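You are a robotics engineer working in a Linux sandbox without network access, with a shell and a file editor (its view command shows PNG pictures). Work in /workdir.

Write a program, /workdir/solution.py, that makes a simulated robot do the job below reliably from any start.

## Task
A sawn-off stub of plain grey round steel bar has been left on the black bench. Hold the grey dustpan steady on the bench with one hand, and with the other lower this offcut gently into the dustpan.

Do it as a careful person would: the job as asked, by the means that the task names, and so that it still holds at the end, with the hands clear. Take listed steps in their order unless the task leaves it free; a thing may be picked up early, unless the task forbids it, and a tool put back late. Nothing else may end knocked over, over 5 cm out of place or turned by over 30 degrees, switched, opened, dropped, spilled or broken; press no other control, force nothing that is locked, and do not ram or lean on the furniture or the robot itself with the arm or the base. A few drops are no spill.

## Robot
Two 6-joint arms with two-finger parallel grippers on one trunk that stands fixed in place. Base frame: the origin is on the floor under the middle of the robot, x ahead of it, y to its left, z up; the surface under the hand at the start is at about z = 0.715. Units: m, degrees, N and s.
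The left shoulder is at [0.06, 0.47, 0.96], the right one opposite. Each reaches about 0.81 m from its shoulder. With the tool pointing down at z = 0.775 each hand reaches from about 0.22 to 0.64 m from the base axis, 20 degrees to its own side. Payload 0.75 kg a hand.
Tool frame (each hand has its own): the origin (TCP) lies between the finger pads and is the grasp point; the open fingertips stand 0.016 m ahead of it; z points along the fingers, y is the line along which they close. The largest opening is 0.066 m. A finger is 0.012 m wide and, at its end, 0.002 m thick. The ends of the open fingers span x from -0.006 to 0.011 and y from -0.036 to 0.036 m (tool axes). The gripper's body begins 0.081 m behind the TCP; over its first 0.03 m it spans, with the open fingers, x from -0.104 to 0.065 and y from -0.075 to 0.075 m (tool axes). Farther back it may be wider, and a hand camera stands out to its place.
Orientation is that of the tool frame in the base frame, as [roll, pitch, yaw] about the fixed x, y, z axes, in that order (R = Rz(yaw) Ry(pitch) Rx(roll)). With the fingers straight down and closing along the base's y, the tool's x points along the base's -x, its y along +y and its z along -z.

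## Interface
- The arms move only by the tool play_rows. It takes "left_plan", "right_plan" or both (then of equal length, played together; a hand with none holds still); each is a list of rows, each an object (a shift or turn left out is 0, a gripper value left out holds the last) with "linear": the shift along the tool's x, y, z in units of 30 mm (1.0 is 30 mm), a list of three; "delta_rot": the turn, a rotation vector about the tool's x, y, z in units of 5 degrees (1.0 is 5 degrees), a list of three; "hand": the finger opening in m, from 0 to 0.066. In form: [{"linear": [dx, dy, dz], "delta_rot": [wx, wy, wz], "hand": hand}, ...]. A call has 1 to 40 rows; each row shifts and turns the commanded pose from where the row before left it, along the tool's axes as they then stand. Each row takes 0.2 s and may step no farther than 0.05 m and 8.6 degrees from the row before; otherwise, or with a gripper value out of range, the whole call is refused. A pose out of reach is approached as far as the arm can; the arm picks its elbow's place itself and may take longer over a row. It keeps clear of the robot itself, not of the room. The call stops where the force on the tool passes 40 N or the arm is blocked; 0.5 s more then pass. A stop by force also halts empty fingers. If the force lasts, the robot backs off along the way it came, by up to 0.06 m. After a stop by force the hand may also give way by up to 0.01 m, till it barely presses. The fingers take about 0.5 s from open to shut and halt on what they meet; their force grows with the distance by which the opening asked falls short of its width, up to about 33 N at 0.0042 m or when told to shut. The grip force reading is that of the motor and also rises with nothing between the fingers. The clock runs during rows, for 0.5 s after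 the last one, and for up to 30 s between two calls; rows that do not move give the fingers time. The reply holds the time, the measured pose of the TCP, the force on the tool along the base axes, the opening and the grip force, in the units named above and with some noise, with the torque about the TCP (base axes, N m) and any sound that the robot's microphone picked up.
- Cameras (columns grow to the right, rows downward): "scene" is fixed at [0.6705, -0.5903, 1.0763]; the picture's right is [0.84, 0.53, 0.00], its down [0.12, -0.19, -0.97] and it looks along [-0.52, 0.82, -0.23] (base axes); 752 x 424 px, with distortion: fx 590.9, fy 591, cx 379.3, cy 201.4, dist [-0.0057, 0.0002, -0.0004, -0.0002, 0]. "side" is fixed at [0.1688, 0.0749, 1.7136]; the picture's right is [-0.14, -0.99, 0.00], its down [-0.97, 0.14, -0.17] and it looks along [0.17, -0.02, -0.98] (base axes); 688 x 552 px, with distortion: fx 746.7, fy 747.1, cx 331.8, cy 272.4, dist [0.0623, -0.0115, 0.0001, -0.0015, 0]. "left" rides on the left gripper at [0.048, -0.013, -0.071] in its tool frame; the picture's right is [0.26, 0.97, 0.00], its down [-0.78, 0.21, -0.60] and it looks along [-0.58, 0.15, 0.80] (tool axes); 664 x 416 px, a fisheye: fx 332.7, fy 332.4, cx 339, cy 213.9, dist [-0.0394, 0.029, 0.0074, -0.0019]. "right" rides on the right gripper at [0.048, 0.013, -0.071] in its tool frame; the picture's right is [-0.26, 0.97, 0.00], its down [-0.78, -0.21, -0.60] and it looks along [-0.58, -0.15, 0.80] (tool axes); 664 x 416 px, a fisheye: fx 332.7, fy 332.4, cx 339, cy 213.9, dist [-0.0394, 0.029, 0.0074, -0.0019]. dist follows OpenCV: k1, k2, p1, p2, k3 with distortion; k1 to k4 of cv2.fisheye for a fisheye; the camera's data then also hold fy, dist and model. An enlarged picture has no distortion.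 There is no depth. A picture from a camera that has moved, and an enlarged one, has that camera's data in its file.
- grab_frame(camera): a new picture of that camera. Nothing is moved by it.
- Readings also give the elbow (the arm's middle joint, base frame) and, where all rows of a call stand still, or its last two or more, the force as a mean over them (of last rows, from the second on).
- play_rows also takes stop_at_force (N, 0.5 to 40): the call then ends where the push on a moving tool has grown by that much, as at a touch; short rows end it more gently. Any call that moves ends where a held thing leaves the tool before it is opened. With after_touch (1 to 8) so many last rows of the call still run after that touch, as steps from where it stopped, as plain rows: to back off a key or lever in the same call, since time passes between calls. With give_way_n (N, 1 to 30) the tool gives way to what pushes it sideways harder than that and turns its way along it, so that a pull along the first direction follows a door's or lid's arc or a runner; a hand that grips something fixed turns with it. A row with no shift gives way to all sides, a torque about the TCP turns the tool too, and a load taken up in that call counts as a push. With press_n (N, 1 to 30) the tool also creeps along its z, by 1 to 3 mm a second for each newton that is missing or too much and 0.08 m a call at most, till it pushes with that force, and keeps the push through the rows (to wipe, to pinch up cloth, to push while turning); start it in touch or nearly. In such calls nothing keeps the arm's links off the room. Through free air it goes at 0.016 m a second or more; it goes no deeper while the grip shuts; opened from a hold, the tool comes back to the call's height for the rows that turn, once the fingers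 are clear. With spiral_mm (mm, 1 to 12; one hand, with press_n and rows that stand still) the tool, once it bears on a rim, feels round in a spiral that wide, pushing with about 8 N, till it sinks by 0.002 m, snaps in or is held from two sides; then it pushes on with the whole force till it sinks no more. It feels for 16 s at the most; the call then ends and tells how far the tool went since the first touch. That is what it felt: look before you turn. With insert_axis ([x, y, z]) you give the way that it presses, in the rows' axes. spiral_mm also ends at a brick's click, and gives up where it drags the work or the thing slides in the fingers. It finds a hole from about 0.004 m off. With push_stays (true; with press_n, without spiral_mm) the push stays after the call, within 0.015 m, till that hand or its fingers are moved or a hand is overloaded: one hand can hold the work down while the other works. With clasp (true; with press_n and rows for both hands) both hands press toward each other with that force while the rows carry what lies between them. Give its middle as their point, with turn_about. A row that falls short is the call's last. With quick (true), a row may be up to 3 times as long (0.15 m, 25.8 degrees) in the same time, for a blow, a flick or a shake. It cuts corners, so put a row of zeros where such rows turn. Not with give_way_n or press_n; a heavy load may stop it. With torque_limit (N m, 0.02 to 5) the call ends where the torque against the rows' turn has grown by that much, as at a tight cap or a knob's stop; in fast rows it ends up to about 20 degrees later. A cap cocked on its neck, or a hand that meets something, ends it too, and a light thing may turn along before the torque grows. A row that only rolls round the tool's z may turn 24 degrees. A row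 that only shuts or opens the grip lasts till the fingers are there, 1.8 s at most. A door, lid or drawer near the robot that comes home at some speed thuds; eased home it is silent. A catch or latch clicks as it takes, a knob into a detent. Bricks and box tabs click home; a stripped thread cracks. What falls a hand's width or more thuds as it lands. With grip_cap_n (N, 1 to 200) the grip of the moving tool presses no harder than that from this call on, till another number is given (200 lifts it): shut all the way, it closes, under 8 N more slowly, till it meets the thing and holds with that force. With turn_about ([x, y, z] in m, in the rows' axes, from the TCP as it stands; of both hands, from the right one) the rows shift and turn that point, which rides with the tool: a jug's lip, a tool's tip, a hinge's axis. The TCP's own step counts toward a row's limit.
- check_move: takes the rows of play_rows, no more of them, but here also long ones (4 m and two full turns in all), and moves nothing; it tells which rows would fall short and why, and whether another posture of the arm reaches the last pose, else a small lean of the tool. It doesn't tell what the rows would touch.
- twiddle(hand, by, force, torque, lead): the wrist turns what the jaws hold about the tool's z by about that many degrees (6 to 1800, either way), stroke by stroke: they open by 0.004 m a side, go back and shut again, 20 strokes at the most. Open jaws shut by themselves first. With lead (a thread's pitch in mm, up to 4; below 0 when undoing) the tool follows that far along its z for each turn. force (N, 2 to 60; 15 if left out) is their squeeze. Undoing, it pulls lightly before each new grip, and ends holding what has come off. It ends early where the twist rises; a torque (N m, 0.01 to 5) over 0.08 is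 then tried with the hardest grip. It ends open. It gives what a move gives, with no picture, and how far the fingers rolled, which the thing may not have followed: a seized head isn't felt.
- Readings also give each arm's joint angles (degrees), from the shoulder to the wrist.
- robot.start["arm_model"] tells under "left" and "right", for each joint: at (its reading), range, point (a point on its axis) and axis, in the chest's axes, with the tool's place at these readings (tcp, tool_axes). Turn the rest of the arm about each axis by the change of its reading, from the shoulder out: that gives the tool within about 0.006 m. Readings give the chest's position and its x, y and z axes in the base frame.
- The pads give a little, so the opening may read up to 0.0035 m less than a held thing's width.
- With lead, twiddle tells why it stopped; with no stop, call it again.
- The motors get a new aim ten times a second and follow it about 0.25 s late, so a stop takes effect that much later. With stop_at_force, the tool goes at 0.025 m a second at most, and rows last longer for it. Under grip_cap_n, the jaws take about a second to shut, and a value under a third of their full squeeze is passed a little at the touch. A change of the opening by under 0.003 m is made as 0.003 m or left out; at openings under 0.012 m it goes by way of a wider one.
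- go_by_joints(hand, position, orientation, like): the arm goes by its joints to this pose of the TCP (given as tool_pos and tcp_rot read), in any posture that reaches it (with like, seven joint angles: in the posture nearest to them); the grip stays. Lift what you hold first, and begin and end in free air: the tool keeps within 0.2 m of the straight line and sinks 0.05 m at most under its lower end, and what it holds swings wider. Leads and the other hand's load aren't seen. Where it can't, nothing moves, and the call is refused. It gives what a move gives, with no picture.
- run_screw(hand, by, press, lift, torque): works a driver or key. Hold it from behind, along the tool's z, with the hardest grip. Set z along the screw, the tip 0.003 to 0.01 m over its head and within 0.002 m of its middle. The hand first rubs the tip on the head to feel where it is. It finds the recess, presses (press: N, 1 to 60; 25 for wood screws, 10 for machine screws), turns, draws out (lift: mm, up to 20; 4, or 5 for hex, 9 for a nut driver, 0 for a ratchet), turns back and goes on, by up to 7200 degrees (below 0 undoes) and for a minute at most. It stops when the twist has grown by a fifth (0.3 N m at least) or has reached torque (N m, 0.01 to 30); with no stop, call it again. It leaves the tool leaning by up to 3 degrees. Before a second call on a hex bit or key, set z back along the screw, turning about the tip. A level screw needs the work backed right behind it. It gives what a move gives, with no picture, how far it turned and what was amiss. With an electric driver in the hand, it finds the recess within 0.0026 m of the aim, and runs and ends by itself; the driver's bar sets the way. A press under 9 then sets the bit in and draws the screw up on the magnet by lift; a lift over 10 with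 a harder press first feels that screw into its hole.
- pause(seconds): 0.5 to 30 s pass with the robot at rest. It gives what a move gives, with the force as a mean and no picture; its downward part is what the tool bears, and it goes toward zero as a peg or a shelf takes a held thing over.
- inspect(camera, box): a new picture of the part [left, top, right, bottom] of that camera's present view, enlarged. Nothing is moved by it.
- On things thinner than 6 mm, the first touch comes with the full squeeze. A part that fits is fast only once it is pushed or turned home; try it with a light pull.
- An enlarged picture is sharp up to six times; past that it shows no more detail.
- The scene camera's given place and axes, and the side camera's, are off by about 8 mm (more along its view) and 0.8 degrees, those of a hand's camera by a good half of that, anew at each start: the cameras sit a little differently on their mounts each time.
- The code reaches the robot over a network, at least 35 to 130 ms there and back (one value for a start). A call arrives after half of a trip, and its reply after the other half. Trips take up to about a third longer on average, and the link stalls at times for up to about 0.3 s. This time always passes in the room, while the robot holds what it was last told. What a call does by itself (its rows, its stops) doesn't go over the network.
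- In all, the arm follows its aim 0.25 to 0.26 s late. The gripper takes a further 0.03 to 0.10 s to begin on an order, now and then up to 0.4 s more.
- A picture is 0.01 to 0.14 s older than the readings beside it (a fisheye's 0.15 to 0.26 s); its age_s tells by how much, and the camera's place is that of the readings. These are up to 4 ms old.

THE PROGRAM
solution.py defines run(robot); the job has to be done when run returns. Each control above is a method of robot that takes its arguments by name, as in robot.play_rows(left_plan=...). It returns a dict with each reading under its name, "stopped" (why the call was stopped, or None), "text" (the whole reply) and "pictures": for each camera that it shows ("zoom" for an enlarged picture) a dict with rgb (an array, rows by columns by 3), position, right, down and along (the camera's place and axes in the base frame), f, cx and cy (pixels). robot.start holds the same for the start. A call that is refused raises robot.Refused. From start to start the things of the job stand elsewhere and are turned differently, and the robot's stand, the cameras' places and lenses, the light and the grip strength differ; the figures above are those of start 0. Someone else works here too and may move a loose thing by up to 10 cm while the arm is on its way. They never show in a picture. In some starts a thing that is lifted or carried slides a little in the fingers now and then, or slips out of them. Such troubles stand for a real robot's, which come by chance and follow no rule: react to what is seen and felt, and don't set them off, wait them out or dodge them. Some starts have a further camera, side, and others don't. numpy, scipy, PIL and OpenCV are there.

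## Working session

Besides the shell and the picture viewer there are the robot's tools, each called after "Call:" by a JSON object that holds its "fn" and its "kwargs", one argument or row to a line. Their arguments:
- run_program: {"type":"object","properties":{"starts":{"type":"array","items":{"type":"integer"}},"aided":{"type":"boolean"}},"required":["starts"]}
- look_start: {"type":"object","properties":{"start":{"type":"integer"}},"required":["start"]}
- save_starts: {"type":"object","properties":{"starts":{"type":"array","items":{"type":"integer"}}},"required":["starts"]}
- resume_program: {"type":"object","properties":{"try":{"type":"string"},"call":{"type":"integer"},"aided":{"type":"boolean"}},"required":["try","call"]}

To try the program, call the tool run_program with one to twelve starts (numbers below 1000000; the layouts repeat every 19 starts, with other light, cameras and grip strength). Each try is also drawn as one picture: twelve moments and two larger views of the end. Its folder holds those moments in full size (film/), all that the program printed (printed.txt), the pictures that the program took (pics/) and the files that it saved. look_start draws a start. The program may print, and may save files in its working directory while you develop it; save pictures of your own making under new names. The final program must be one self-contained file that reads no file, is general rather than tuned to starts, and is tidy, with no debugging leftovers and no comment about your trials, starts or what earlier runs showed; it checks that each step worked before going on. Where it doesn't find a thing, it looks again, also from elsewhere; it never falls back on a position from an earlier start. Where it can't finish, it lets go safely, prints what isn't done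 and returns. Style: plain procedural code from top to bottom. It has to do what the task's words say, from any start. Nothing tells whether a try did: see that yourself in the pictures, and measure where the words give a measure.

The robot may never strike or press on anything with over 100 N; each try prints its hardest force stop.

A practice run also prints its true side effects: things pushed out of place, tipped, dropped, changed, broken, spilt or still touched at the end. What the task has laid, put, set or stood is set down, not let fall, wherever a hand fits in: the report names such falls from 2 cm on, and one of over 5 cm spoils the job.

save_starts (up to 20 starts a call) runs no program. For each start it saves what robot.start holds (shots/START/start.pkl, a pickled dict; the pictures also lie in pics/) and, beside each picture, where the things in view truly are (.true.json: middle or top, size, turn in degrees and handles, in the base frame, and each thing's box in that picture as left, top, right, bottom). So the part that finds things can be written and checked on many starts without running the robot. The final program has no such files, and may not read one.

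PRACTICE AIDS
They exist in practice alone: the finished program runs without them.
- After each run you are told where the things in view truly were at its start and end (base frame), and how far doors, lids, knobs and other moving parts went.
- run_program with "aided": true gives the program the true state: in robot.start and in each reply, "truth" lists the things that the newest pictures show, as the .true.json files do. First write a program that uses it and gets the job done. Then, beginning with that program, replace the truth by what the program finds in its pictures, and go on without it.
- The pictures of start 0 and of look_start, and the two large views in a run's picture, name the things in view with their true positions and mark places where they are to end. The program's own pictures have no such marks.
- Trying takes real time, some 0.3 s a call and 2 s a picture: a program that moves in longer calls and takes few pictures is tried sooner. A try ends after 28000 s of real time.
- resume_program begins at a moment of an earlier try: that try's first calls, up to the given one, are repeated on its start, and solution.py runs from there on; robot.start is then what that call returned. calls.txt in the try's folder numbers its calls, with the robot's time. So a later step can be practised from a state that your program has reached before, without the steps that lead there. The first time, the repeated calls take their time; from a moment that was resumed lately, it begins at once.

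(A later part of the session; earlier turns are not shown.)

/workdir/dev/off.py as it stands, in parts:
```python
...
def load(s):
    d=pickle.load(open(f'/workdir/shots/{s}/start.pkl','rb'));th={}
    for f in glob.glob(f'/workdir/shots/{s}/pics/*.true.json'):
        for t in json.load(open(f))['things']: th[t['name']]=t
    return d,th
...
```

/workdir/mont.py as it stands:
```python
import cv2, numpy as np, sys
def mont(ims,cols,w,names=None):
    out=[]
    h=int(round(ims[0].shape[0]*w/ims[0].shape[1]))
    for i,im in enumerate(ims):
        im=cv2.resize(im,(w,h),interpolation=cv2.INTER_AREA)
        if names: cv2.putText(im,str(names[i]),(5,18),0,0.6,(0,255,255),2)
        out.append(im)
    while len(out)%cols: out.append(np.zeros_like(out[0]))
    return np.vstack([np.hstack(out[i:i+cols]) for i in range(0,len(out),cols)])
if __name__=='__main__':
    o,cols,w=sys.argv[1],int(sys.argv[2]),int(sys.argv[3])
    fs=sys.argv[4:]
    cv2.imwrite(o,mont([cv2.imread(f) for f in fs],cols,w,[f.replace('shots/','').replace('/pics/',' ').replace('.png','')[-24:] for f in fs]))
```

```bash
cd /workdir; cat dev/p3_things.py; cat dev/p4_plan.py; cat dev/off.py
```

```text
# ---------------------------------------------------------------- the offcut

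def bar_frame(axis):
    first = unit(np.cross(axis, [1, 0, 0] if abs(axis[2]) > 0.7 else UP))
    return first, np.cross(axis, first)


def bar_outline(middle, axis, eye):
    """The offcut's two rims and two flanks as they are seen from a point."""
    first, second = bar_frame(axis)
    angles = np.linspace(0, 2 * np.pi, 36, endpoint=False)[:, None]
    spokes = np.cos(angles) * first + np.sin(angles) * second
    to_eye = eye - middle
    aside = to_eye - (to_eye @ axis) * axis
    parts, facing = [], []
    for end in (-1, 1):
        rim = spokes if end * axis[2] > -0.7 else spokes[::3]
        parts.append((middle + end * BAR_LENGTH / 2 * axis + BAR_RADIUS * rim,
                      np.cross(axis, rim), -rim - 0.3 * end * axis))
        face_seen, flank_seen = end * to_eye @ axis > BAR_LENGTH / 2, rim @ aside > BAR_RADIUS
        facing.append((flank_seen != face_seen) | (end * axis[2] > 0.7))
        cosine = min(BAR_RADIUS / np.linalg.norm(aside), 1.0)
        out = cosine * unit(aside) + end * np.sqrt(1 - cosine ** 2) * np.cross(axis, unit(aside))
        flank = middle + BAR_RADIUS * out
        count = 4 if abs(axis[2]) > 0.7 else 12
        parts.append(straight_edges([(flank - 0.028 * axis, flank + 0.028 * axis, -out, count)]))
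        facing.append(np.full(count, cosine < 0.8))
    return (*(np.vstack(part) for part in zip(*parts)), np.concatenate(facing))


def fit_bar(view, middle, axis, doubt=0.008, slant=0.025, on_bench=True):
    """Fits the offcut near a pose. On the bench it is paler than what surrounds it."""
    frame = np.array(bar_frame(axis))
    upright = abs(axis[2]) > 0.7

    def model(values):
        return (view, *bar_outline(values[:3], unit(axis + values[3:] @ frame), view["position"]))

    spread = np.array([0.015, 0.015, 0.007, slant if upright else 0.2, slant])
    reach = min(view["focal"][0] * doubt / np.linalg.norm(view["position"] - middle), 20)
    values, match, in_sight = best_fit(model, np.r_[middle, 0, 0], spread, 0.7 * doubt, reach,
                                       not on_bench)
    middle, axis = values[:3], unit(axis + values[3:] @ frame)
    lattice = np.array(list(itertools.product(np.linspace(-1, 1, 7), repeat=2)))
    if upright:
        patch = middle + BAR_LENGTH / 2 * axis + 0.012 * lattice @ frame
    else:
        patch = middle + BAR_RADIUS * UP + (lattice * [0.022, 0.004]) @ [axis, frame[0]]
    pixels = project(view, patch)
    pixels = pixels[shows(view, pixels)]
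    if match < 0.55 or in_sight < 0.4 or len(pixels) < 10:
        return None
    dark, typical, light = np.percentile(sample(view["grey"], pixels), [8, 50, 92])
    colour = sample(view["rgb"], pixels).mean(0)
    plain = light - dark < (0.25 if upright else 0.45) * typical
    if not plain or np.ptp(colour) > 0.3 * typical or typical < 75:
        return None
    return {"middle": middle, "axis": axis, "match": match, "in_sight": in_sight,
            "grey": typical, "camera": view["camera"]}


def search_bar(views, pan, lying):
    """The offcut's pose on the bench beside the dustpan, or None."""
    cell = 0.003
    height = BAR_RADIUS if lying else BAR_LENGTH
    if lying:
        box = [((-0.028, side * 0.019, 0), (0.028, side * 0.019, 0), (0, -side, 0), 6)
               for side in (-1, 1)]
        box += [((side * 0.03, -0.016, 0), (side * 0.03, 0.016, 0), (-side, 0, 0), 4)
                for side in (-1, 1)]
        points, _, inward = straight_edges(box)
        spins = [turn(yaw * UP) for yaw in np.radians(np.arange(0, 180, 15))]
    else:
        inward = np.array([turn(angle * UP)[0] for angle in np.radians(np.arange(0, 360, 15))])
        points, spins = -BAR_RADIUS * inward, [np.eye(3)]
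    places = bench_grid(cell, BAR_RADIUS if lying else BAR_LENGTH / 2)
    beside_pan = ~over_pan(pan, places, -0.01)
    fits = []
    for view in views:
        slopes = [slope_map(view, cell, height)] * len(points)
        scores = np.stack([outline_score(slopes, cell, points @ spin.T, inward @ spin.T)
                           for spin in spins]) * beside_pan
        for _ in range(5):
            k, i, j = np.unravel_index(scores.argmax(), scores.shape)
            if scores[k, i, j] < 0.25:
                break
            fits.append(fit_bar(view, places[i, j], spins[k][:, 0] if lying else UP, 0.005))
            scores[:, max(i - 10, 0):i + 11, max(j - 10, 0):j + 11] = 0
    fits = [fit for fit in fits if fit]
    groups = [[other for other in fits if np.linalg.norm(other["middle"] - fit["middle"]) < 0.03]
              for fit in fits]
    group = max(groups, key=bar_evidence, default=[])
    if bar_evidence(group) < 0.15:
        return None
    middle = np.mean([fit["middle"] for fit in group], 0)
    axis = unit(max(group, key=lambda fit: fit["match"])["axis"] * [1, 1, 0]) if lying else UP
    return {"middle": np.r_[middle[:2], places[0, 0, 2]], "axis": axis,
            "evidence": bar_evidence(group)}


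def bar_evidence(fits):
    return sum((fit["match"] - 0.5) * fit["in_sight"] for fit in fits)


def over_pan(pan, points, margin):
    """Whether points lie over the dustpan's floor, this far inside its edges."""
    local = to_pan(pan, points)
    return ((local[..., 0] > PAN_BACK + margin) & (local[..., 0] < PAN_WALL_END - margin)
            & (np.abs(local[..., 1]) < PAN_HALF - margin))


# ---------------------------------------------------------------- tall obstacles

def upright_edges(view, cell):
    """For each place on the bench: whether the view shows a long upright edge over it, and
    whether it shows the space over it at all."""
    light = np.log(view["grey"] + 15)
    gx, gy = cv2.Sobel(light, -1, 1, 0) / 8, cv2.Sobel(light, -1, 0, 1) / 8
    tensor = cv2.GaussianBlur(np.dstack([gx * gx, gx * gy, gy * gy]), (0, 0), 2.0)
    lined, seen = 0, 0
    for height in np.arange(0.02, 0.30, 0.02):
        points = bench_grid(cell, height)
        pixels = project(view, points)
        u, v = np.moveaxis(unit(project(view, points + 1e-3 * UP) - pixels), -1, 0)
        xx, xy, yy = np.moveaxis(sample(tensor, pixels), -1, 0)
        along = xx * u * u + 2 * xy * u * v + yy * v * v
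        clear = shows(view, pixels)
        lined = lined + (clear & (along < 0.08 * (xx + yy)) & (xx + yy > 1e-4))
        seen = seen + clear
    return (seen >= 6) & (lined >= 0.75 * seen), seen >= 6


def find_tall(views):
    """A map of the distance to the nearest tall thing, as two or more views agree on it."""
    agree, deny = 0, False
    for view in views:
        lined, seen = upright_edges(view, MAP_CELL)
        distance = ndimage.distance_transform_edt(~lined) * MAP_CELL if lined.any() else 1.0
        agree = agree + (distance < 0.011)
        deny = deny | (ndimage.binary_erosion(seen, iterations=4) & (distance > 0.035))
    patches, count = ndimage.label((agree >= 2) & ~deny)
    large = np.bincount(patches.ravel()) * MAP_CELL ** 2 > 0.0015
    tall = large[patches] & (patches > 0) & (bench_grid(MAP_CELL, 0)[..., 0] > DECK_HIGH[0] + 0.08)
    if not tall.any():
        return np.ones(tall.shape)
    return ndimage.distance_transform_edt(~tall) * MAP_CELL


def map_value(grid, points):
    cells = np.round((points[..., :2] - [AREA[0], AREA[2]]) / MAP_CELL).astype(int)
    cells = np.clip(cells, 0, np.array(grid.shape) - 1)
    return grid[cells[..., 0], cells[..., 1]]


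# ---------------------------------------------------------------- choosing poses

def pinch(gap, least, ample):
    """A cost of 0 for an ample gap, rising to 1 at the least one and to BARRED below it."""
    short = np.maximum((ample - gap) / (ample - least), 0)
    return short ** 2 + BARRED * (short > 1)


def angle_about(first, second, axis):
    return np.arctan2((np.cross(first, second) * axis).sum(-1), (first * second).sum(-1))


def joint_cost(hand, poses):
    """How near the poses bring the arm to full stretch, a joint's limit or a straight wrist."""
    axes = tool_axes(poses)
    elbow, wrist = arm_joints(hand, poses)
    forearm = unit(wrist - elbow)
    hinge = unit(np.cross(forearm, axes[..., 2]))
    bend = np.degrees(angle_about(forearm, axes[..., 2], hinge))
    roll = np.degrees(angle_about(unit(np.cross(UP, wrist - SHOULDER[hand])), hinge, forearm))
    spin = np.degrees(angle_about(hinge, axes[..., 1], axes[..., 2]))
    span = np.linalg.norm(wrist - SHOULDER[hand], axis=-1)
    return (pinch(-span, -0.590, -0.550) + pinch(span, 0.14, 0.20)
            + pinch(elbow[..., 2] - SHOULDER[hand][2], 0.055, 0.075)
            + pinch(bend, 12, 25) + pinch(-bend, -120, -110)
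            + pinch(-np.abs(roll), -150, -90) + pinch(-np.abs(spin), -167, -145)
            + pinch(-np.degrees(np.abs(poses[..., 3] - bearing(hand, poses))), -170, -155))


def ball_gap(middles, radii, others, other_radii):
    squares = ((middles ** 2).sum(-1)[..., None] + (others ** 2).sum(-1) - 2 * middles @ others.T)
    return (np.sqrt(np.abs(squares)) - radii[:, None] - other_radii).min((-1, -2))


def pan_balls(pan):
    """Middles and radii of balls along the dustpan's rim and handle."""
    rim = [(x, side * PAN_HALF, wall_height(x) - 0.004) for side in (-1, 1)
           for x in np.linspace(PAN_BACK, PAN_WALL_END, 16)]
    rim += [(PAN_BACK + x, y, PAN_RIM - 0.004) for x in (0.002, 0.012)
            for y in np.linspace(-0.11, 0.11, 16)]
    handle = np.linspace(HANDLE_ROOT, HANDLE_END, 9)
    return from_pan(pan, np.vstack([rim, handle])), np.repeat([0.004, 0.013], [len(rim), 9])


def room_cost(room, hand, poses, opening=OPEN, at_pan=False):
    """The cost of poses by the joints and by how near the arm comes to what stands about."""
    balls = arm_balls(hand, poses, opening)
    deck = np.linalg.norm(balls - np.clip(balls, DECK_LOW, DECK_HIGH), axis=-1) - ARM_RADII
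    tall = map_value(room["tall"], balls) - ARM_RADII
    low = (balls[..., 2] - ARM_RADII - BENCH)[..., FINGER_BALLS:]
    cost = (joint_cost(hand, poses) + pinch(deck.min(-1), 0.004, 0.03)
            + 2 * pinch(tall.min(-1), 0.004, 0.05) + pinch(low.min(-1), 0.035, 0.06))
    if room["pan"] is not None:
        first = FINGER_BALLS if at_pan else 0
        gap = ball_gap(balls[..., first:, :], ARM_RADII[first:], *pan_balls(room["pan"]))
        cost = cost + pinch(gap, 0.002, 0.02)
    return cost


def arms_cost(hand, poses, other_pose, other_opening):
    others = arm_balls(other_hand(hand), other_pose, other_opening)
    return 2 * pinch(ball_gap(arm_balls(hand, poses), ARM_RADII, others, ARM_RADII), 0.012, 0.06)


def other_hand(hand):
    return HANDS[hand == "left"]


def pads_at(hand, points, angles):
    """Poses with these angles that bring the middle of the finger pads to the points."""
    poses = unwound(hand, np.concatenate(np.broadcast_arrays(points, angles), -1))
    return moved(poses, -tool_axes(poses) @ PAD_MIDDLE)


def pan_holds():
    """Ways to hold the dustpan, in its frame: the pads' place, the hand's angles, the thickness
    that is gripped and a cost. The handle comes first; a side wall serves where it can't."""
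    holds = []
    for heading, pitch in itertools.product((0, np.pi), np.radians([-30, -15, 0, 15, 30])):
        for share, roll in itertools.product((0.3, 0.55), np.radians([-30, -15, 0, 15, 30])):
            point = HANDLE_ROOT + share * (HANDLE_END - HANDLE_ROOT)
            holds.append([*point, heading, pitch, roll, 2 * HANDLE_RADIUS,
                          0.5 * pitch ** 2 + 0.7 * roll ** 2 + 0.1 * share])
        for x, side in itertools.product((-0.005, 0.025, 0.055), (-1, 1)):
            holds.append([x, side * (PAN_HALF - PAN_WALL / 2), wall_height(x) - 0.009,
                          heading, pitch, 0, PAN_WALL, 1.0 + 0.5 * pitch ** 2 + 3 * x])
    return np.array(holds)


def hold_pose(hand, pan, holds):
    return pads_at(hand, from_pan(pan, holds[..., :3]), holds[..., 3:6] + [pan[2], 0, 0])


def is_upright(bar):
    return abs(bar["axis"][2]) > 0.7


def grip_rise(bar):
    """How far above the offcut's middle the pads take it."""
    return 0.010 if is_upright(bar) else 0.0


def pick_pose(hand, bar, angles):
    return pads_at(hand, bar["middle"] + grip_rise(bar) * UP, angles)


def pick_options(room, hand, pitch):
    """Angles of the hand, with this pitch, at which it can take the offcut, and their poses."""
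    bar = room["bar"]
    along = np.arctan2(bar["axis"][1], bar["axis"][0])
    headings = np.radians(np.arange(0, 360, 10)) if is_upright(bar) else along + np.array([0, np.pi])
    return pick_pose(hand, bar, np.array([(heading, pitch, 0) for heading in headings]))


def place_options(room, hand, pitch):
    """Poses, with this pitch, that set the offcut on the dustpan's floor, and their costs.
    A lying offcut is laid so that it could roll only toward the side walls."""
    pan, bar = room["pan"], room["bar"]
    height = PAN_FLOOR + grip_rise(bar) + (BAR_LENGTH / 2 if is_upright(bar) else BAR_RADIUS)
    spots = np.array(list(itertools.product(np.linspace(0.01, 0.07, 5),
                                            np.linspace(-0.06, 0.06, 7), [height])))
    points = from_pan(pan, spots)
    if is_upright(bar):
        headings = bearing(hand, points.mean(0)) + np.radians(np.arange(-140, 141, 20))
    else:
        headings = pan[2] + np.array([0, np.pi])
    angles = np.array([(heading, pitch, 0) for heading in headings])
    off_middle = 0.4 * (((spots[:, :2] - [0.035, 0]) / [0.045, 0.07]) ** 2).sum(1)
    return pads_at(hand, points[:, None], angles).reshape(-1, 6), np.repeat(off_middle, len(angles))


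def approaches(poses):
    """The poses together with those just behind and just above them."""
    return np.stack([poses, backed(poses, 0.07), moved(poses, 0.05 * UP)])


def choose_plan(room, carrier, holds):
    """The cheapest way for one hand to hold the dustpan while the carrier brings the offcut."""
    holder = other_hand(carrier)
    hold_poses = hold_pose(holder, room["pan"], holds)
    ways_in = np.stack([hold_poses, backed(hold_poses, 0.07)])
    bar_gap = ball_gap(arm_balls(holder, hold_poses), ARM_RADII, room["bar"]["middle"][None], 0.035)
    hold_costs = (holds[:, 7] + pinch(bar_gap, 0.0, 0.03)
                  + room_cost(room, holder, ways_in, at_pan=True).max(0))
    best = {"cost": BARRED}
    for pitch in np.radians([0, 10, -10, 18, -18, 25, 32, 38]):
        picks = pick_options(room, carrier, pitch)
        places, place_costs = place_options(room, carrier, pitch)
        pick_costs = room_cost(room, carrier, approaches(picks)).max(0) + 1.5 * pitch ** 2
        place_costs = place_costs + room_cost(room, carrier, approaches(places)).max(0)
        for k in np.argsort(hold_costs):
            hopeful = hold_costs[k] + pick_costs.min() + place_costs < best["cost"]
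            if not hopeful.any():
                break
            ends = places[hopeful]
            near_ends = moved(ends, 0.05 * UP + 0.08 * unit(room["bar"]["middle"] - ends[:, :3]))
            beside = [arms_cost(carrier, poses, hold_poses[k], holds[k, 6]).max(0) for poses in
                      (approaches(picks), np.concatenate([approaches(ends), [near_ends]]))]
            costs = (hold_costs[k] + (pick_costs + beside[0])[:, None] + place_costs[hopeful]
                     + beside[1] + 0.1 * (picks[:, None, 3] - ends[:, 3]) ** 2
                     + 0.05 * (ends[:, 3] - bearing(carrier, ends)) ** 2)
            i, j = np.unravel_index(costs.argmin(), costs.shape)
            if costs[i, j] < best["cost"]:
                spot = to_pan(room["pan"], ends[j, :3] + tool_axes(ends[j]) @ PAD_MIDDLE)
                best = {"cost": costs[i, j], "carrier": carrier, "holder": holder, "hold": holds[k],
                        "pick": picks[i, 3:], "spot": spot, "heading": ends[j, 3]}
    return best


def line(start, end, step=0.03):
    """Poses from just after start to end, no more than a row apart."""
    turning = np.abs(end[3:] - start[3:]).sum() / np.radians(7) * min(0.03 / step, 2)
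    count = int(max(np.linalg.norm(end[:3] - start[:3]) / step, turning)) + 1
    return np.linspace(start, end, count + 1)[1:]


# offline helpers
import sys,glob,pickle,json,time
import numpy as np,cv2
sys.path.append('/workdir')
from mont import mont
src=''.join(open(f).read() for f in sorted(glob.glob('/workdir/dev/p[0-9]_*.py')))
open('/tmp/sol_all.py','w').write(src)
exec(compile(src,'/tmp/sol_all.py','exec'))
np.set_printoptions(precision=1,suppress=True,linewidth=200)
def load(s):
    d=pickle.load(open(f'/workdir/shots/{s}/start.pkl','rb'));th={}
    for f in glob.glob(f'/workdir/shots/{s}/pics/*.true.json'):
        for t in json.load(open(f))['things']: th[t['name']]=t
    return d,th
def views_of(d,cams=None):
    out=[]
    for c,p in d['pictures'].items():
        if cams and c not in cams: continue
        v=plain_view(p);v['camera']=c;poses={h:make_pose(h,*read_pose(d,h)) for h in HANDS}
        if c in HANDS: v['pivot']=poses[c][:3]
        mask_robot(v,poses,{h:d[h+'_gripper_width'] for h in HANDS},np.zeros((0,3)));out.append(v)
    return out
def true_pan(th): t=th['dustpan'];return np.r_[t['centre'][:2],np.radians(t['yaw'])]
def bgr(v,mask=True):
    im=v['rgb'][...,::-1].astype('u1').copy()
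    if mask: im[v['clear']<.99,2]=140
    return im
def dots(im,px,col=(0,0,255)):
    for u in px: cv2.circle(im,tuple(np.round(u).astype(int).tolist()),1,col,-1)
    return im
def aligned(V):
    fits=search_pan(V);pan=mean_pan(fits);F={f['camera']:f for f in fits}
    return [shifted(v,*camera_error(v,F[v['camera']],pan)) if v['camera'] in F else v for v in V],pan
def true_post(th):
    t=th.get('pocket tray',{'yaw':-90,'centre':[0.492,-0.27,0.72]});R=turn(np.radians(t['yaw']+90)*UP);l=(bench_grid(MAP_CELL,0)-t['centre'])@R
    return (l[...,0]>.051)&(l[...,0]<.141)&(l[...,1]>.22)&(l[...,1]<.31)
```

```bash
cd /workdir; cat solution.py; cat dev/base0.py; cat dev/t7.py; cat mont.py; cat summ.py; ls runs/005_start7 runs/005_start7/*; cat runs/005_start7/calls.txt
```

```text
import pickle, time
import numpy as np, cv2
from scipy.spatial.transform import Rotation as Rot

LOG=[]
def pose(r,h):
    return np.array(r[h+'_tool_pos']), Rot.from_euler('xyz',r[h+'_tcp_rot'],degrees=True).as_matrix()
def down(yaw=0.0):
    return Rot.from_euler('z',yaw,degrees=True).as_matrix()@np.diag([-1.,1,-1])
def rows(p0,R0,p1,R1,step=0.03,turn=7.0,n=None,hand=None):
    w=Rot.from_matrix(R0.T@R1).as_rotvec()
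    if n is None: n=max(1,int(np.ceil(max(np.linalg.norm(p1-p0)/step,np.degrees(np.linalg.norm(w))/turn))))
    out=[];R=R0
    for i in range(n):
        row={'linear':(R.T@(p1-p0)/n/0.03).tolist(),'delta_rot':(np.degrees(w)/n/5).tolist()}
        if hand is not None: row['hand']=hand
        out.append(row);R=R@Rot.from_rotvec(w/n).as_matrix()
    return out
def keep(tag,r):
    LOG.append((tag,r)); pickle.dump(LOG,open('log.pkl','wb')); return r
def show(tag,r,h):
    print(tag,'t',r.get('clock'),'p',r.get(h+'_tool_pos'),'rot',r.get(h+'_tcp_rot'),'F',r.get(h+'_wrist_force'),'T',r.get(h+'_wrist_torque'),'w',r.get(h+'_gripper_width'),r.get(h+'_grasp_force'),'stop',r['stopped'],list(r['pictures']))
def run(robot):
    r=keep('start',robot.start)
    f=open('out.txt','w')
    T={t['name']:t for t in r['truth']}
    b=np.array(T['steel blank']['centre'])
    cmd={h:pose(r,h) for h in('left','right')}
    def note(tag,rr,pic=False):
        h='right';tr=''
        if pic:
            g=robot.grab_frame(camera=h);rr['pictures']=g['pictures'];rr['truth']=g['truth']
            tr=[(t['centre'],t['tilt'],t['foot_top_z']) for t in g['truth'] if t['name']=='steel blank']
        print(tag,np.round(cmd[h][0][2],4),rr[h+'_tool_pos'],rr[h+'_tcp_rot'],rr.get(h+'_mean force',rr[h+'_wrist_force']),rr[h+'_gripper_width'],rr[h+'_grasp_force'],rr['stopped'] or '',tr,[l for l in rr['text'].split('\n') if not l.startswith(('left','right','chest','clock'))] or '',file=f,flush=True)
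        keep(tag,rr)
    def go(h,p,R,tag,pic=False,step=0.03,**k):
        rr=robot.play_rows(**{h+'_plan':rows(*cmd[h],np.array(p),R,step=step)+[{},{}]},**k);cmd[h]=(np.array(p),R)
        note(tag,rr,pic)
    go('right',[0.3,-0.2,1.0],down(),'r0')
    p,R=cmd['right']
    if abs(b[0]-0.339)<.005:
        a=np.array([0.1,-0.2,0.9]);print('top',robot.check_move(right_plan=rows(p,R,a,R,n=1)+rows(a,R,a-[0,0,0.078],R,n=39))['text'],file=f)
        for z,yaw in((0.79,0),(0.79,90),(0.76,0),(0.76,90)):
            a=np.array([0.28,-0.2,z]);print(z,yaw,robot.check_move(right_plan=rows(p,R,a,down(yaw),n=1)+rows(a,down(yaw),a-[0.117,0,0],down(yaw),n=39))['text'].split('(')[-1][:60],file=f)
    pitch=30 if abs(b[0]-0.339)<.005 else 0
    R=down(60)@Rot.from_euler('y',-pitch,degrees=True).as_matrix()
    g=b+[0,0,0.017]-0.003*R[:,0]-([0.005,0.003,0] if pitch else [0.006,0.006,0.008])
    go('right',g-0.14*R[:,2],R,'a1',True)
    go('right',g-0.06*R[:,2],R,'a2',True)
    go('right',g,R,'a3',True,0.01)
    note('shut',robot.play_rows(right_plan=[{'hand':0},{},{},{}]),True)
    go('right',g+[0,0,0.04],R,'lift',True,0.008)
    note('wait',robot.pause(seconds=3),True)
    for k in range(1,17): go('right',g+[0,0,0.04-0.003*k],R,'d%d'%k,k in(8,11,14,16))
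    go('right',g+[0,0,0.04],R,'lift',True,0.008)
    go('right',g+[0,0,0.028],R,'pre',False,0.004)
    go('right',g+[0,0,-0.02],R,'guard',True,0.002,stop_at_force=6)
    note('still',robot.play_rows(right_plan=[{},{},{}]))
    note('open',robot.play_rows(right_plan=[{'hand':0.066},{},{},{}]),True)
    note('up',robot.play_rows(right_plan=[{'linear':[0,0,-0.5]}]*6),True)
import pickle, time
import numpy as np, cv2
from scipy.spatial.transform import Rotation as Rot

LOG=[]
def pose(r,h):
    return np.array(r[h+'_tool_pos']), Rot.from_euler('xyz',r[h+'_tcp_rot'],degrees=True).as_matrix()
def down(yaw=0.0):
    return Rot.from_euler('z',yaw,degrees=True).as_matrix()@np.diag([-1.,1,-1])
def rows(p0,R0,p1,R1,step=0.03,turn=7.0,n=None,hand=None):
    w=Rot.from_matrix(R0.T@R1).as_rotvec()
    if n is None: n=max(1,int(np.ceil(max(np.linalg.norm(p1-p0)/step,np.degrees(np.linalg.norm(w))/turn))))
    out=[];R=R0
    for i in range(n):
        row={'linear':(R.T@(p1-p0)/n/0.03).tolist(),'delta_rot':(np.degrees(w)/n/5).tolist()}
        if hand is not None: row['hand']=hand
        out.append(row);R=R@Rot.from_rotvec(w/n).as_matrix()
    return out
def keep(tag,r):
    LOG.append((tag,r)); pickle.dump(LOG,open('log.pkl','wb')); return r
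def show(tag,r,h):
    print(tag,'t',r.get('clock'),'p',r.get(h+'_tool_pos'),'rot',r.get(h+'_tcp_rot'),'F',r.get(h+'_wrist_force'),'T',r.get(h+'_wrist_torque'),'w',r.get(h+'_gripper_width'),r.get(h+'_grasp_force'),'stop',r['stopped'],list(r['pictures']))
from off import *
ims=[]
for s in range(19):
    d,th=load(s);V,pan=aligned(views_of(d));tall=find_tall(V);tp=true_post(th)
    t2=find_tall([v for v in V if v['camera']!='side'])
    im=np.dstack([t2==0,tall==0,tp]).astype('u1')*200;ims.append(np.pad(im[::-1,::-1],((1,1),(1,1),(0,0)),constant_values=255))
    room={'pan':true_pan(th),'bar':{'middle':np.array(th['steel blank']['centre']),'axis':UP},'tall':ndimage.distance_transform_edt(~tp)*MAP_CELL-0.012}
    t=time.time();p=choose_plan(room,'right',pan_holds());q=choose_plan(room,'left',pan_holds())
    if 'hold' not in p: print(s,'none');continue
    print(s,'yaw',th['dustpan']['yaw'],'%.1fs cost %.2f (%.1f)'%(time.time()-t,p['cost'],q['cost']),'hold',p['hold'][:2]*1000,np.degrees(hold_pose('left',room['pan'],p['hold'])[3:]),'pick',np.degrees(p['pick'][:2]),'spot',p['spot'][:2]*1000,round(np.degrees(p['heading'])))
cv2.imwrite('../v/b.jpg',mont(ims,5,280,list(range(20))))
import cv2, numpy as np, sys
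def mont(ims,cols,w,names=None):
    out=[]
    h=int(round(ims[0].shape[0]*w/ims[0].shape[1]))
    for i,im in enumerate(ims):
        im=cv2.resize(im,(w,h),interpolation=cv2.INTER_AREA)
        if names: cv2.putText(im,str(names[i]),(5,18),0,0.6,(0,255,255),2)
        out.append(im)
    while len(out)%cols: out.append(np.zeros_like(out[0]))
    return np.vstack([np.hstack(out[i:i+cols]) for i in range(0,len(out),cols)])
if __name__=='__main__':
    o,cols,w=sys.argv[1],int(sys.argv[2]),int(sys.argv[3])
    fs=sys.argv[4:]
    cv2.imwrite(o,mont([cv2.imread(f) for f in fs],cols,w,[f.replace('shots/','').replace('/pics/',' ').replace('.png','')[-24:] for f in fs]))
import pickle, json, glob, sys, numpy as np
for s in map(int,sys.argv[1:]):
    d=pickle.load(open(f'shots/{s}/start.pkl','rb'))
    th={}
    seen={}
    for f in glob.glob(f'shots/{s}/pics/*.true.json'):
        c=f.split('_')[-1].split('.')[0]
        for t in json.load(open(f))['things']:
            th[(t['name'],tuple(t['centre']))]=t
            if 'box' in t: seen.setdefault(t['name'],[]).append(c)
    print('==',s,list(d['pictures']),'L',d['left_tool_pos'],'R',d['right_tool_pos'],'chest',d['chest position'])
    for (n,c),t in th.items():
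        if n in('dustpan','steel blank'): print('  ',n,c,t['size'],t['yaw'],t['tilt'],t['foot_top_z'],t.get('handles'),seen.get(n))
    print('    others:',[(n,c[:2]) for (n,c) in th if n not in('dustpan','steel blank')])
runs/005_start7/calls.txt
runs/005_start7/film.png
runs/005_start7/log.pkl
runs/005_start7/out.txt
runs/005_start7/printed.txt
runs/005_start7/solution.py

runs/005_start7:
calls.txt
film
film.png
log.pkl
out.txt
pics
printed.txt
solution.py

runs/005_start7/film:
00_0s.png
01_5s.png
02_11s.png
03_11s.png
04_17s.png
05_23s.png
06_28s.png
07_34s.png
08_40s.png
09_40s.png
10_46s.png
11_47s.png

runs/005_start7/pics:
000_left.json
000_left.png
000_right.json
000_right.png
000_scene.json
000_scene.png
000_side.json
000_side.png
008_right.json
008_right.png
011_right.json
011_right.png
013_right.json
013_right.png
016_right.json
016_right.png
018_right.json
018_right.png
021_right.json
021_right.png
031_right.json
031_right.png
036_right.json
036_right.png
040_right.json
040_right.png
044_right.json
044_right.png
046_right.json
046_right.png
050_right.json
050_right.png
054_right.json
054_right.png
056_right.json
056_right.png
1 1.8 s play_rows
2 1.9 s check_move
3 1.9 s check_move
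4 1.9 s check_move
5 2.0 s check_move
6 2.0 s check_move
7 5.0 s play_rows
8 5.0 s grab_frame
9 6.6 s play_rows
10 6.6 s grab_frame
11 9.0 s play_rows
12 9.1 s grab_frame
13 10.7 s play_rows
14 10.7 s grab_frame
15 13.1 s play_rows
16 13.2 s grab_frame
17 16.8 s pause
18 16.8 s grab_frame
19 18.0 s play_rows
20 19.1 s play_rows
21 20.3 s play_rows
22 21.4 s play_rows
23 22.6 s play_rows
24 23.8 s play_rows
25 24.9 s play_rows
26 26.1 s play_rows
27 26.1 s grab_frame
28 27.1 s play_rows
29 28.2 s play_rows
30 29.4 s play_rows
31 29.4 s grab_frame
32 30.6 s play_rows
33 31.8 s play_rows
34 32.9 s play_rows
35 33.0 s grab_frame
36 34.1 s play_rows
37 35.3 s play_rows
38 35.5 s grab_frame
39 37.9 s play_rows
40 37.9 s grab_frame
41 39.7 s play_rows
42 42.6 s play_rows
43 42.6 s grab_frame
44 43.8 s play_rows
45 45.6 s play_rows
46 45.6 s grab_frame
47 47.4 s play_rows
48 47.4 s grab_frame
```

```bash
cd /workdir; python3 mont.py v/b.jpg 2 700 start0/pics/000_scene.png start0/pics/000_side.png start0/pics/000_left.png start0/pics/000_right.png; cat start0/pics/000_left.json; python3 -c "
import pickle
d=pickle.load(open('shots/0/start.pkl','rb'));print(d.keys());print(d['arm_model']);print(d['text'][:1500])"
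```

```text
{"position": [0.3222, 0.2754, 1.0866], "right": [-0.2541, 0.9672, 0.008], "down": [0.7787, 0.1996, 0.5948], "along": [0.5737, 0.1574, -0.8038], "f": 332.7, "cx": 339.0, "cy": 213.9, "fy": 332.4, "dist": [-0.0394, 0.029, 0.0074, -0.0019], "model": "fisheye", "age_s": 0.162}dict_keys(['stopped', 'text', 'clock', 'left_tool_pos', 'left_tcp_rot', 'left_wrist_force', 'left_wrist_torque', 'left_gripper_width', 'left_grasp_force', 'left_joint angles', 'left_elbow', 'right_tool_pos', 'right_tcp_rot', 'right_wrist_force', 'right_wrist_torque', 'right_gripper_width', 'right_grasp_force', 'right_joint angles', 'right_elbow', 'chest position', 'chest axes', 'pictures', 'arm_model'])
{'left': {'at': [30.42, 0.76, 0.0, 97.5, -0.15, 82.18, 30.27], 'range': [[-175.0, 175.0], [-104.0, 70.0], [0.0, 0.0], [2.0, 178.0], [-175.0, 175.0], [-105.0, 126.0], [-175.0, 175.0]], 'point': [[0.06, 0.47, -0.048], [0.06, 0.47, 0.0], [0.06, 0.47, 0.0], [0.1148, 0.4378, 0.2992], [0.2855, 0.3376, 0.2705], [0.3708, 0.2875, 0.2561], [0.3702, 0.2881, 0.1514]], 'axis': [[0.0, 0.0, -1.0], [0.5064, 0.8623, 0.0], [0.0, 0.0, 0.0], [0.5064, 0.8623, 0.0], [-0.8534, 0.5011, 0.1436], [0.5067, 0.8621, 0.0027], [0.0053, -0.0062, 1.0]], 'slides': [False, False, False, False, False, False, False], 'tcp': [0.3698, 0.2887, 0.0564], 'tool_axes': [[-1.0, 0.0023, 0.0045], [0.0023, 1.0, 0.0062], [-0.0045, 0.0062, -1.0]]}, 'right': {'at': [56.43, 38.05, 0.0, 51.58, 0.03, 91.36, 56.34], 'range': [[-175.0, 175.0], [-104.0, 70.0], [0.0, 0.0], [2.0, 178.0], [-175.0, 175.0], [-105.0, 126.0], [-175.0, 175.0]], 'point': [[0.06, -0.47, -0.0481], [0.06, -0.47, 0.0], [0.06, -0.47, 0.0], [0.1882, -0.2769, 0.1995], [0.2988, -0.1102, 0.2008], [0.3541, -0.0269, 0.2015], [0.3531, -0.0284, 0.0967]], 'axis': [[0.0, 0.0, 1.0], [-0.8332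, 0.553, 0.0], [0.0, 0.0, 0.0], [-0.8332, 0.553, 0.0], [0.553, 0.8332, 0.0065], [-0.8332, 0.553, 0.0006], [-0.01, -0.014, -0.9999]], 'slides': [False, False, False, False, False, False, False], 'tcp': [0.3522, -0.0297, 0.0018], 'tool_axes': [[-1.0, -0.0006, 0.0092], [-0.0007, 0.9999, -0.014], [-0.0092, -0.014, -0.9999]]}}
clock: 0.0
left_tool_pos: [0.3698, 0.2886, 1.0164]
left_tcp_rot: [179.6, -0.3, 179.9]
left_wrist_force: [-0.6, 0.2, -0.7]
left_wrist_torque: [0.01, 0.0, 0.05]
left_gripper_width: 0.066
left_grasp_force: 0.0
left_joint angles: [30.4, 0.8, 0.0, 97.5, -0.2, 82.2, 30.3]
left_elbow: [0.1149, 0.438, 1.2591]
right_tool_pos: [0.3523, -0.0298, 0.962]
right_tcp_rot: [-179.2, -0.5, -180.0]
right_wrist_force: [0.9, 0.5, 0.3]
right_wrist_torque: [0.02, -0.02, 0.01]
right_gripper_width: 0.066
right_grasp_force: 0.0
right_joint angles: [56.4, 38.1, 0.0, 51.6, 0.0, 91.4, 56.3]
right_elbow: [0.188, -0.2769, 1.16]
chest position: [-0.0002, 0.0, 0.9601]
chest axes: [[1.0, -0.0002, 0.0], [0.0002, 1.0, 0.0], [0.0, 0.0, 1.0]]
```

View /workdir/v/b.jpg

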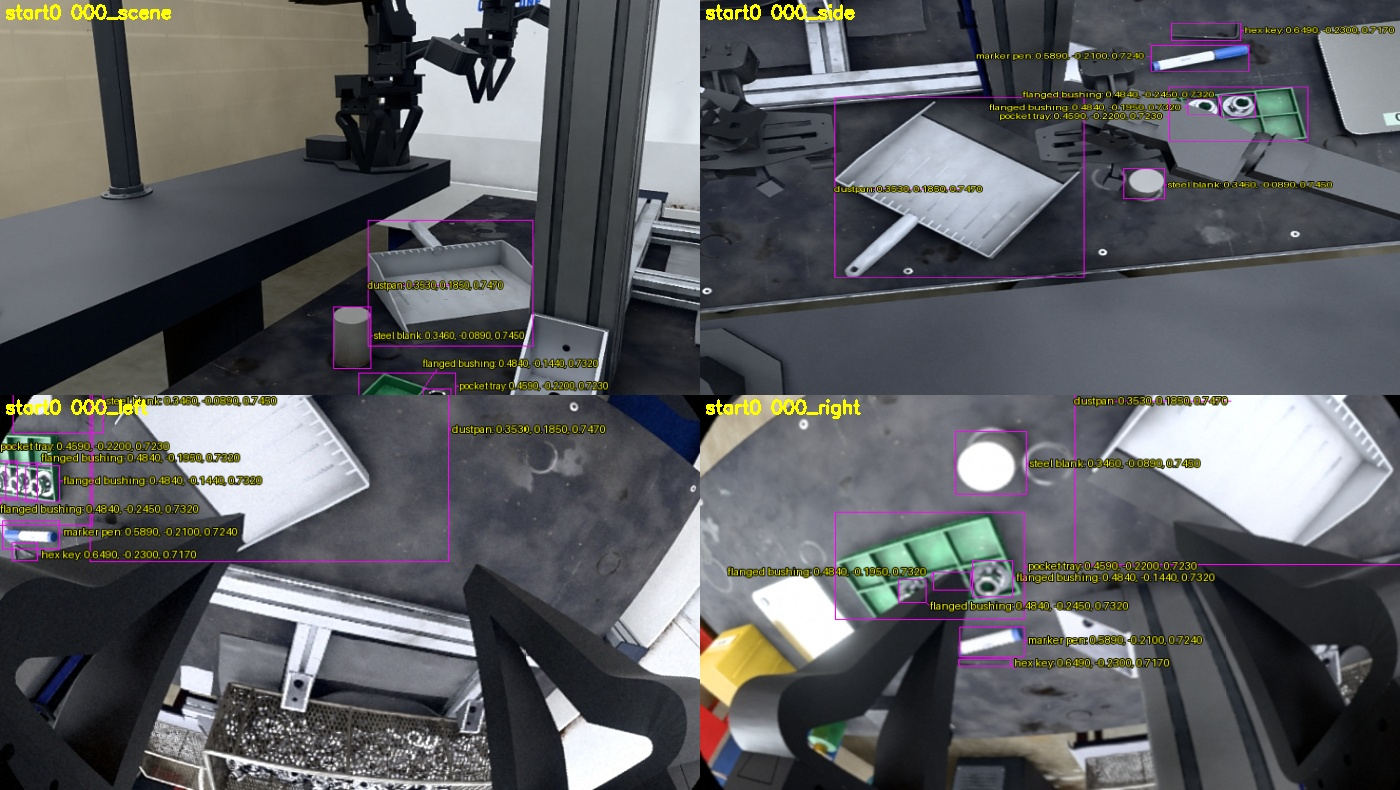

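```bash
cd /workdir; cat runs/005_start14/out.txt | cut -c1-230; head -14 runs/005_start7/out.txt | cut -c1-260; cat runs/005_start7/printed.txt | head; python3 -c "
import pickle
L=pickle.load(open('runs/005_start14/log.pkl','rb'));print(L[2][1].keys());print(L[2][1]['truth'][:2])"
```

```text
r0 1.0 [0.3011, -0.1967, 0.995] [-179.6, -0.6, -179.8] [9.64, 12.41, 3.07] 0.066 0.0   
a1 0.894 [0.3191, -0.2342, 0.8991] [179.9, 1.0, -119.8] [0.67, 1.79, 6.04] 0.066 0.0  [([0.321, -0.234, 0.745], 0, [0.715, 0.775])] 
a2 0.814 [0.3202, -0.2332, 0.8203] [180.0, 1.1, -119.9] [3.04, 1.96, 5.76] 0.066 0.1  [([0.321, -0.234, 0.745], 0, [0.715, 0.775])] 
a3 0.754 [0.3189, -0.233, 0.76] [179.9, 0.9, -119.9] [1.26, 0.72, 5.67] 0.066 0.1  [([0.321, -0.234, 0.745], 0, [0.715, 0.775])] 
shut 0.754 [0.3191, -0.2329, 0.7598] [-180.0, 0.9, -120.0] [2.45, 1.02, 8.25] 0.0449 21.0  [([0.32, -0.233, 0.745], 0, [0.715, 0.775])] 
lift 0.794 [0.3113, -0.2389, 0.7824] [179.2, -1.5, -119.9] [4.92, 4.82, -18.11] 0.0449 21.2  [([0.311, -0.239, 0.768], 2, [0.737, 0.799])] 
wait 0.794 [0.3117, -0.2388, 0.7829] [179.2, -1.4, -119.9] [5.3, 5.67, -17.46] 0.0449 20.6  [([0.311, -0.239, 0.769], 2, [0.738, 0.799])] 
d1 0.791 [0.3122, -0.2384, 0.7831] [179.3, -1.2, -119.9] [7.08, 6.56, -12.68] 0.0449 21.2   
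d2 0.788 [0.3137, -0.2369, 0.7829] [179.5, -0.5, -119.9] [6.65, 6.68, -8.87] 0.0449 21.2   
d3 0.785 [0.315, -0.2358, 0.783] [179.7, -0.1, -119.9] [3.6, 3.77, -4.74] 0.0449 20.9   
d4 0.782 [0.3159, -0.2351, 0.7828] [179.8, 0.4, -119.8] [1.63, 2.37, -2.31] 0.0449 21.0   
d5 0.779 [0.3162, -0.2348, 0.7812] [179.8, 0.5, -119.9] [1.19, 1.71, -0.59] 0.0449 21.6   
d6 0.776 [0.3163, -0.2349, 0.7769] [179.8, 0.5, -119.9] [0.33, 1.32, -0.96] 0.0449 20.9   
d7 0.773 [0.3163, -0.2348, 0.7737] [179.8, 0.4, -119.9] [0.47, 1.01, -0.35] 0.0449 21.2   
d8 0.77 [0.3162, -0.2351, 0.7712] [179.8, 0.4, -119.9] [0.62, 1.42, -0.38] 0.0449 21.1  [([0.317, -0.235, 0.756], 1, [0.726, 0.787])] 
d9 0.767 [0.3158, -0.2356, 0.768] [179.8, 0.3, -119.9] [-1.52, -0.39, -1.09] 0.0449 20.5   
d10 0.764 [0.3159, -0.2354, 0.7656] [179.8, 0.3, -119.9] [-1.19, -1.15, -0.53] 0.0449 21.0   
d11 0.761 [0.3159, -0.2349, 0.7629] [179.8, 0.4, -119.9] [0.69, 0.09, -0.57] 0.0449 21.2  [([0.316, -0.235, 0.748], 1, [0.718, 0.778])] 
d12 0.758 [0.3157, -0.235, 0.7602] [179.8, 0.4, -119.9] [1.24, -0.03, -0.26] 0.0449 21.2   
d13 0.755 [0.3161, -0.2346, 0.76] [179.8, 0.6, -120.1] [-1.07, -3.21, 7.29] 0.0449 20.8   
d14 0.752 [0.317, -0.234, 0.7599] [179.9, 0.8, -120.1] [-4.56, -4.6, 14.26] 0.0449 21.6  [([0.317, -0.234, 0.745], 0, [0.715, 0.775])] 
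d15 0.749 [0.318, -0.233, 0.7592] [180.0, 1.3, -120.2] [-6.85, -5.29, 22.82] 0.0449 20.6   
d16 0.746 [0.3182, -0.2324, 0.7583] [-179.9, 1.4, -120.1] [-8.02, -7.38, 24.07] 0.0449 20.8  [([0.319, -0.233, 0.745], 0, [0.715, 0.775])] 
lift 0.794 [0.3103, -0.2398, 0.7814] [179.1, -1.4, -119.8] [4.62, 5.11, -18.22] 0.0449 21.3  [([0.309, -0.24, 0.768], 2, [0.737, 0.799])] 
pre 0.782 [0.3146, -0.2372, 0.7816] [179.5, -0.1, -119.9] [-3.43, -2.67, -2.28] 0.0449 20.7   
guard 0.734 [0.3162, -0.2358, 0.7586] [179.7, 0.3, -120.0] [1.5, -0.6, 2.2] 0.0449 20.6 stopped in row 15 (right hand): the force on the tool changed by as much as was asked; the commanded pose now lies on the row's line, as far a
still 0.734 [0.3163, -0.2358, 0.7586] [179.7, 0.3, -120.0] [-3.0, -3.0, 0.05] 0.0449 21.5   
open 0.734 [0.3161, -0.2351, 0.7586] [179.6, 0.4, -120.0] [-5.11, -3.95, -0.06] 0.0658 0.0  [([0.316, -0.236, 0.745], 0, [0.715, 0.775])] 
up 0.734 [0.312, -0.2376, 0.8383] [179.1, -0.8, -119.9] [-1.0, -1.7, -8.5] 0.0658 0.1  [([0.316, -0.236, 0.745], 0, [0.715, 0.775])] 
r0 1.0 [0.3019, -0.1988, 0.9947] [-179.4, -0.6, 179.8] [9.82, 11.82, 2.67] 0.066 0.1   
top right hand would fall short: row 29, 30, 31, 32, 33, 34, 35, 36, 37, 38, 39, 40 (row 29: the arm would meet the robot's body; short by 0.006 m and 0.0 degrees; no clear posture reaches the last pose from here)
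0.79 0 row 30: the arm would meet the robot's body; short by 0.005 
0.79 90 row 18: the arm would meet the robot's body; short by 0.004 
0.76 0 row 19: the arm would meet the robot's body; short by 0.003 
0.76 90 row 18: the arm would meet the robot's body; short by 0.006 
a1 0.8847 [0.3023, -0.3408, 0.8888] [-179.4, 31.3, -119.4] [0.78, 0.55, 5.96] 0.066 0.0  [([0.339, -0.281, 0.745], 0, [0.715, 0.775])] 
a2 0.8155 [0.3175, -0.3063, 0.8155] [179.7, 30.9, -120.2] [-8.43, -4.59, 4.35] 0.066 0.0  [([0.339, -0.281, 0.745], 0, [0.715, 0.775])] 
a3 0.7635 [0.3345, -0.2797, 0.765] [-180.0, 30.6, -120.2] [-7.36, -4.49, 7.55] 0.066 0.0  [([0.339, -0.281, 0.745], 0, [0.715, 0.775])] 
shut 0.7635 [0.3347, -0.2791, 0.765] [179.9, 30.7, -120.3] [-7.58, -3.45, 8.32] 0.0447 30.7  [([0.34, -0.281, 0.745], 0, [0.715, 0.775])] 
lift 0.8035 [0.3323, -0.2826, 0.7978] [178.8, 29.5, -120.6] [4.91, 3.55, -7.89] 0.0 23.5 stopped in row 8 (right hand): the held thing left the tool; the commanded pose is now the measured one [([0.334, -0.289, 0.745], 0, [0.715, 0.775])] ['stopped in row 8 (r
wait 0.8035 [0.3333, -0.2822, 0.7984] [178.9, 29.8, -120.6] [0.19, 1.78, 0.76] 0.0 23.5  [([0.334, -0.289, 0.745], 0, [0.715, 0.775])] 
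d1 0.8005 [0.3347, -0.2822, 0.7986] [179.4, 30.3, -120.1] [-1.68, 0.7, 4.23] 0.0 23.8   
d2 0.7975 [0.335, -0.2821, 0.7964] [179.4, 30.3, -120.2] [-1.6, -0.37, 5.12] 0.0 23.7   
dict_keys(['stopped', 'text', 'clock', 'left_tool_pos', 'left_tcp_rot', 'left_wrist_force', 'left_mean force', 'left_wrist_torque', 'left_gripper_width', 'left_grasp_force', 'left_joint angles', 'left_elbow', 'right_tool_pos', 'right_tcp_rot', 'right_wrist_force', 'right_mean force', 'right_wrist_torque', 'right_gripper_width', 'right_grasp_force', 'right_joint angles', 'right_elbow', "right joints allow a turn about the tool's z of", 'chest position', 'chest axes', 'truth', 'pictures'])
[{'name': 'dustpan', 'centre': [0.349, 0.178, 0.747], 'size': [0.343, 0.245, 0.064], 'yaw': -141.0, 'tilt': 0, 'foot_top_z': [0.715, 0.779], 'handles': [[0.441, 0.253, 0.764]]}, {'name': 'steel blank', 'centre': [0.321, -0.234, 0.745], 'size': [0.045, 0.045, 0.06], 'yaw': 170.0, 'tilt': 0, 'foot_top_z': [0.715, 0.775]}]
```

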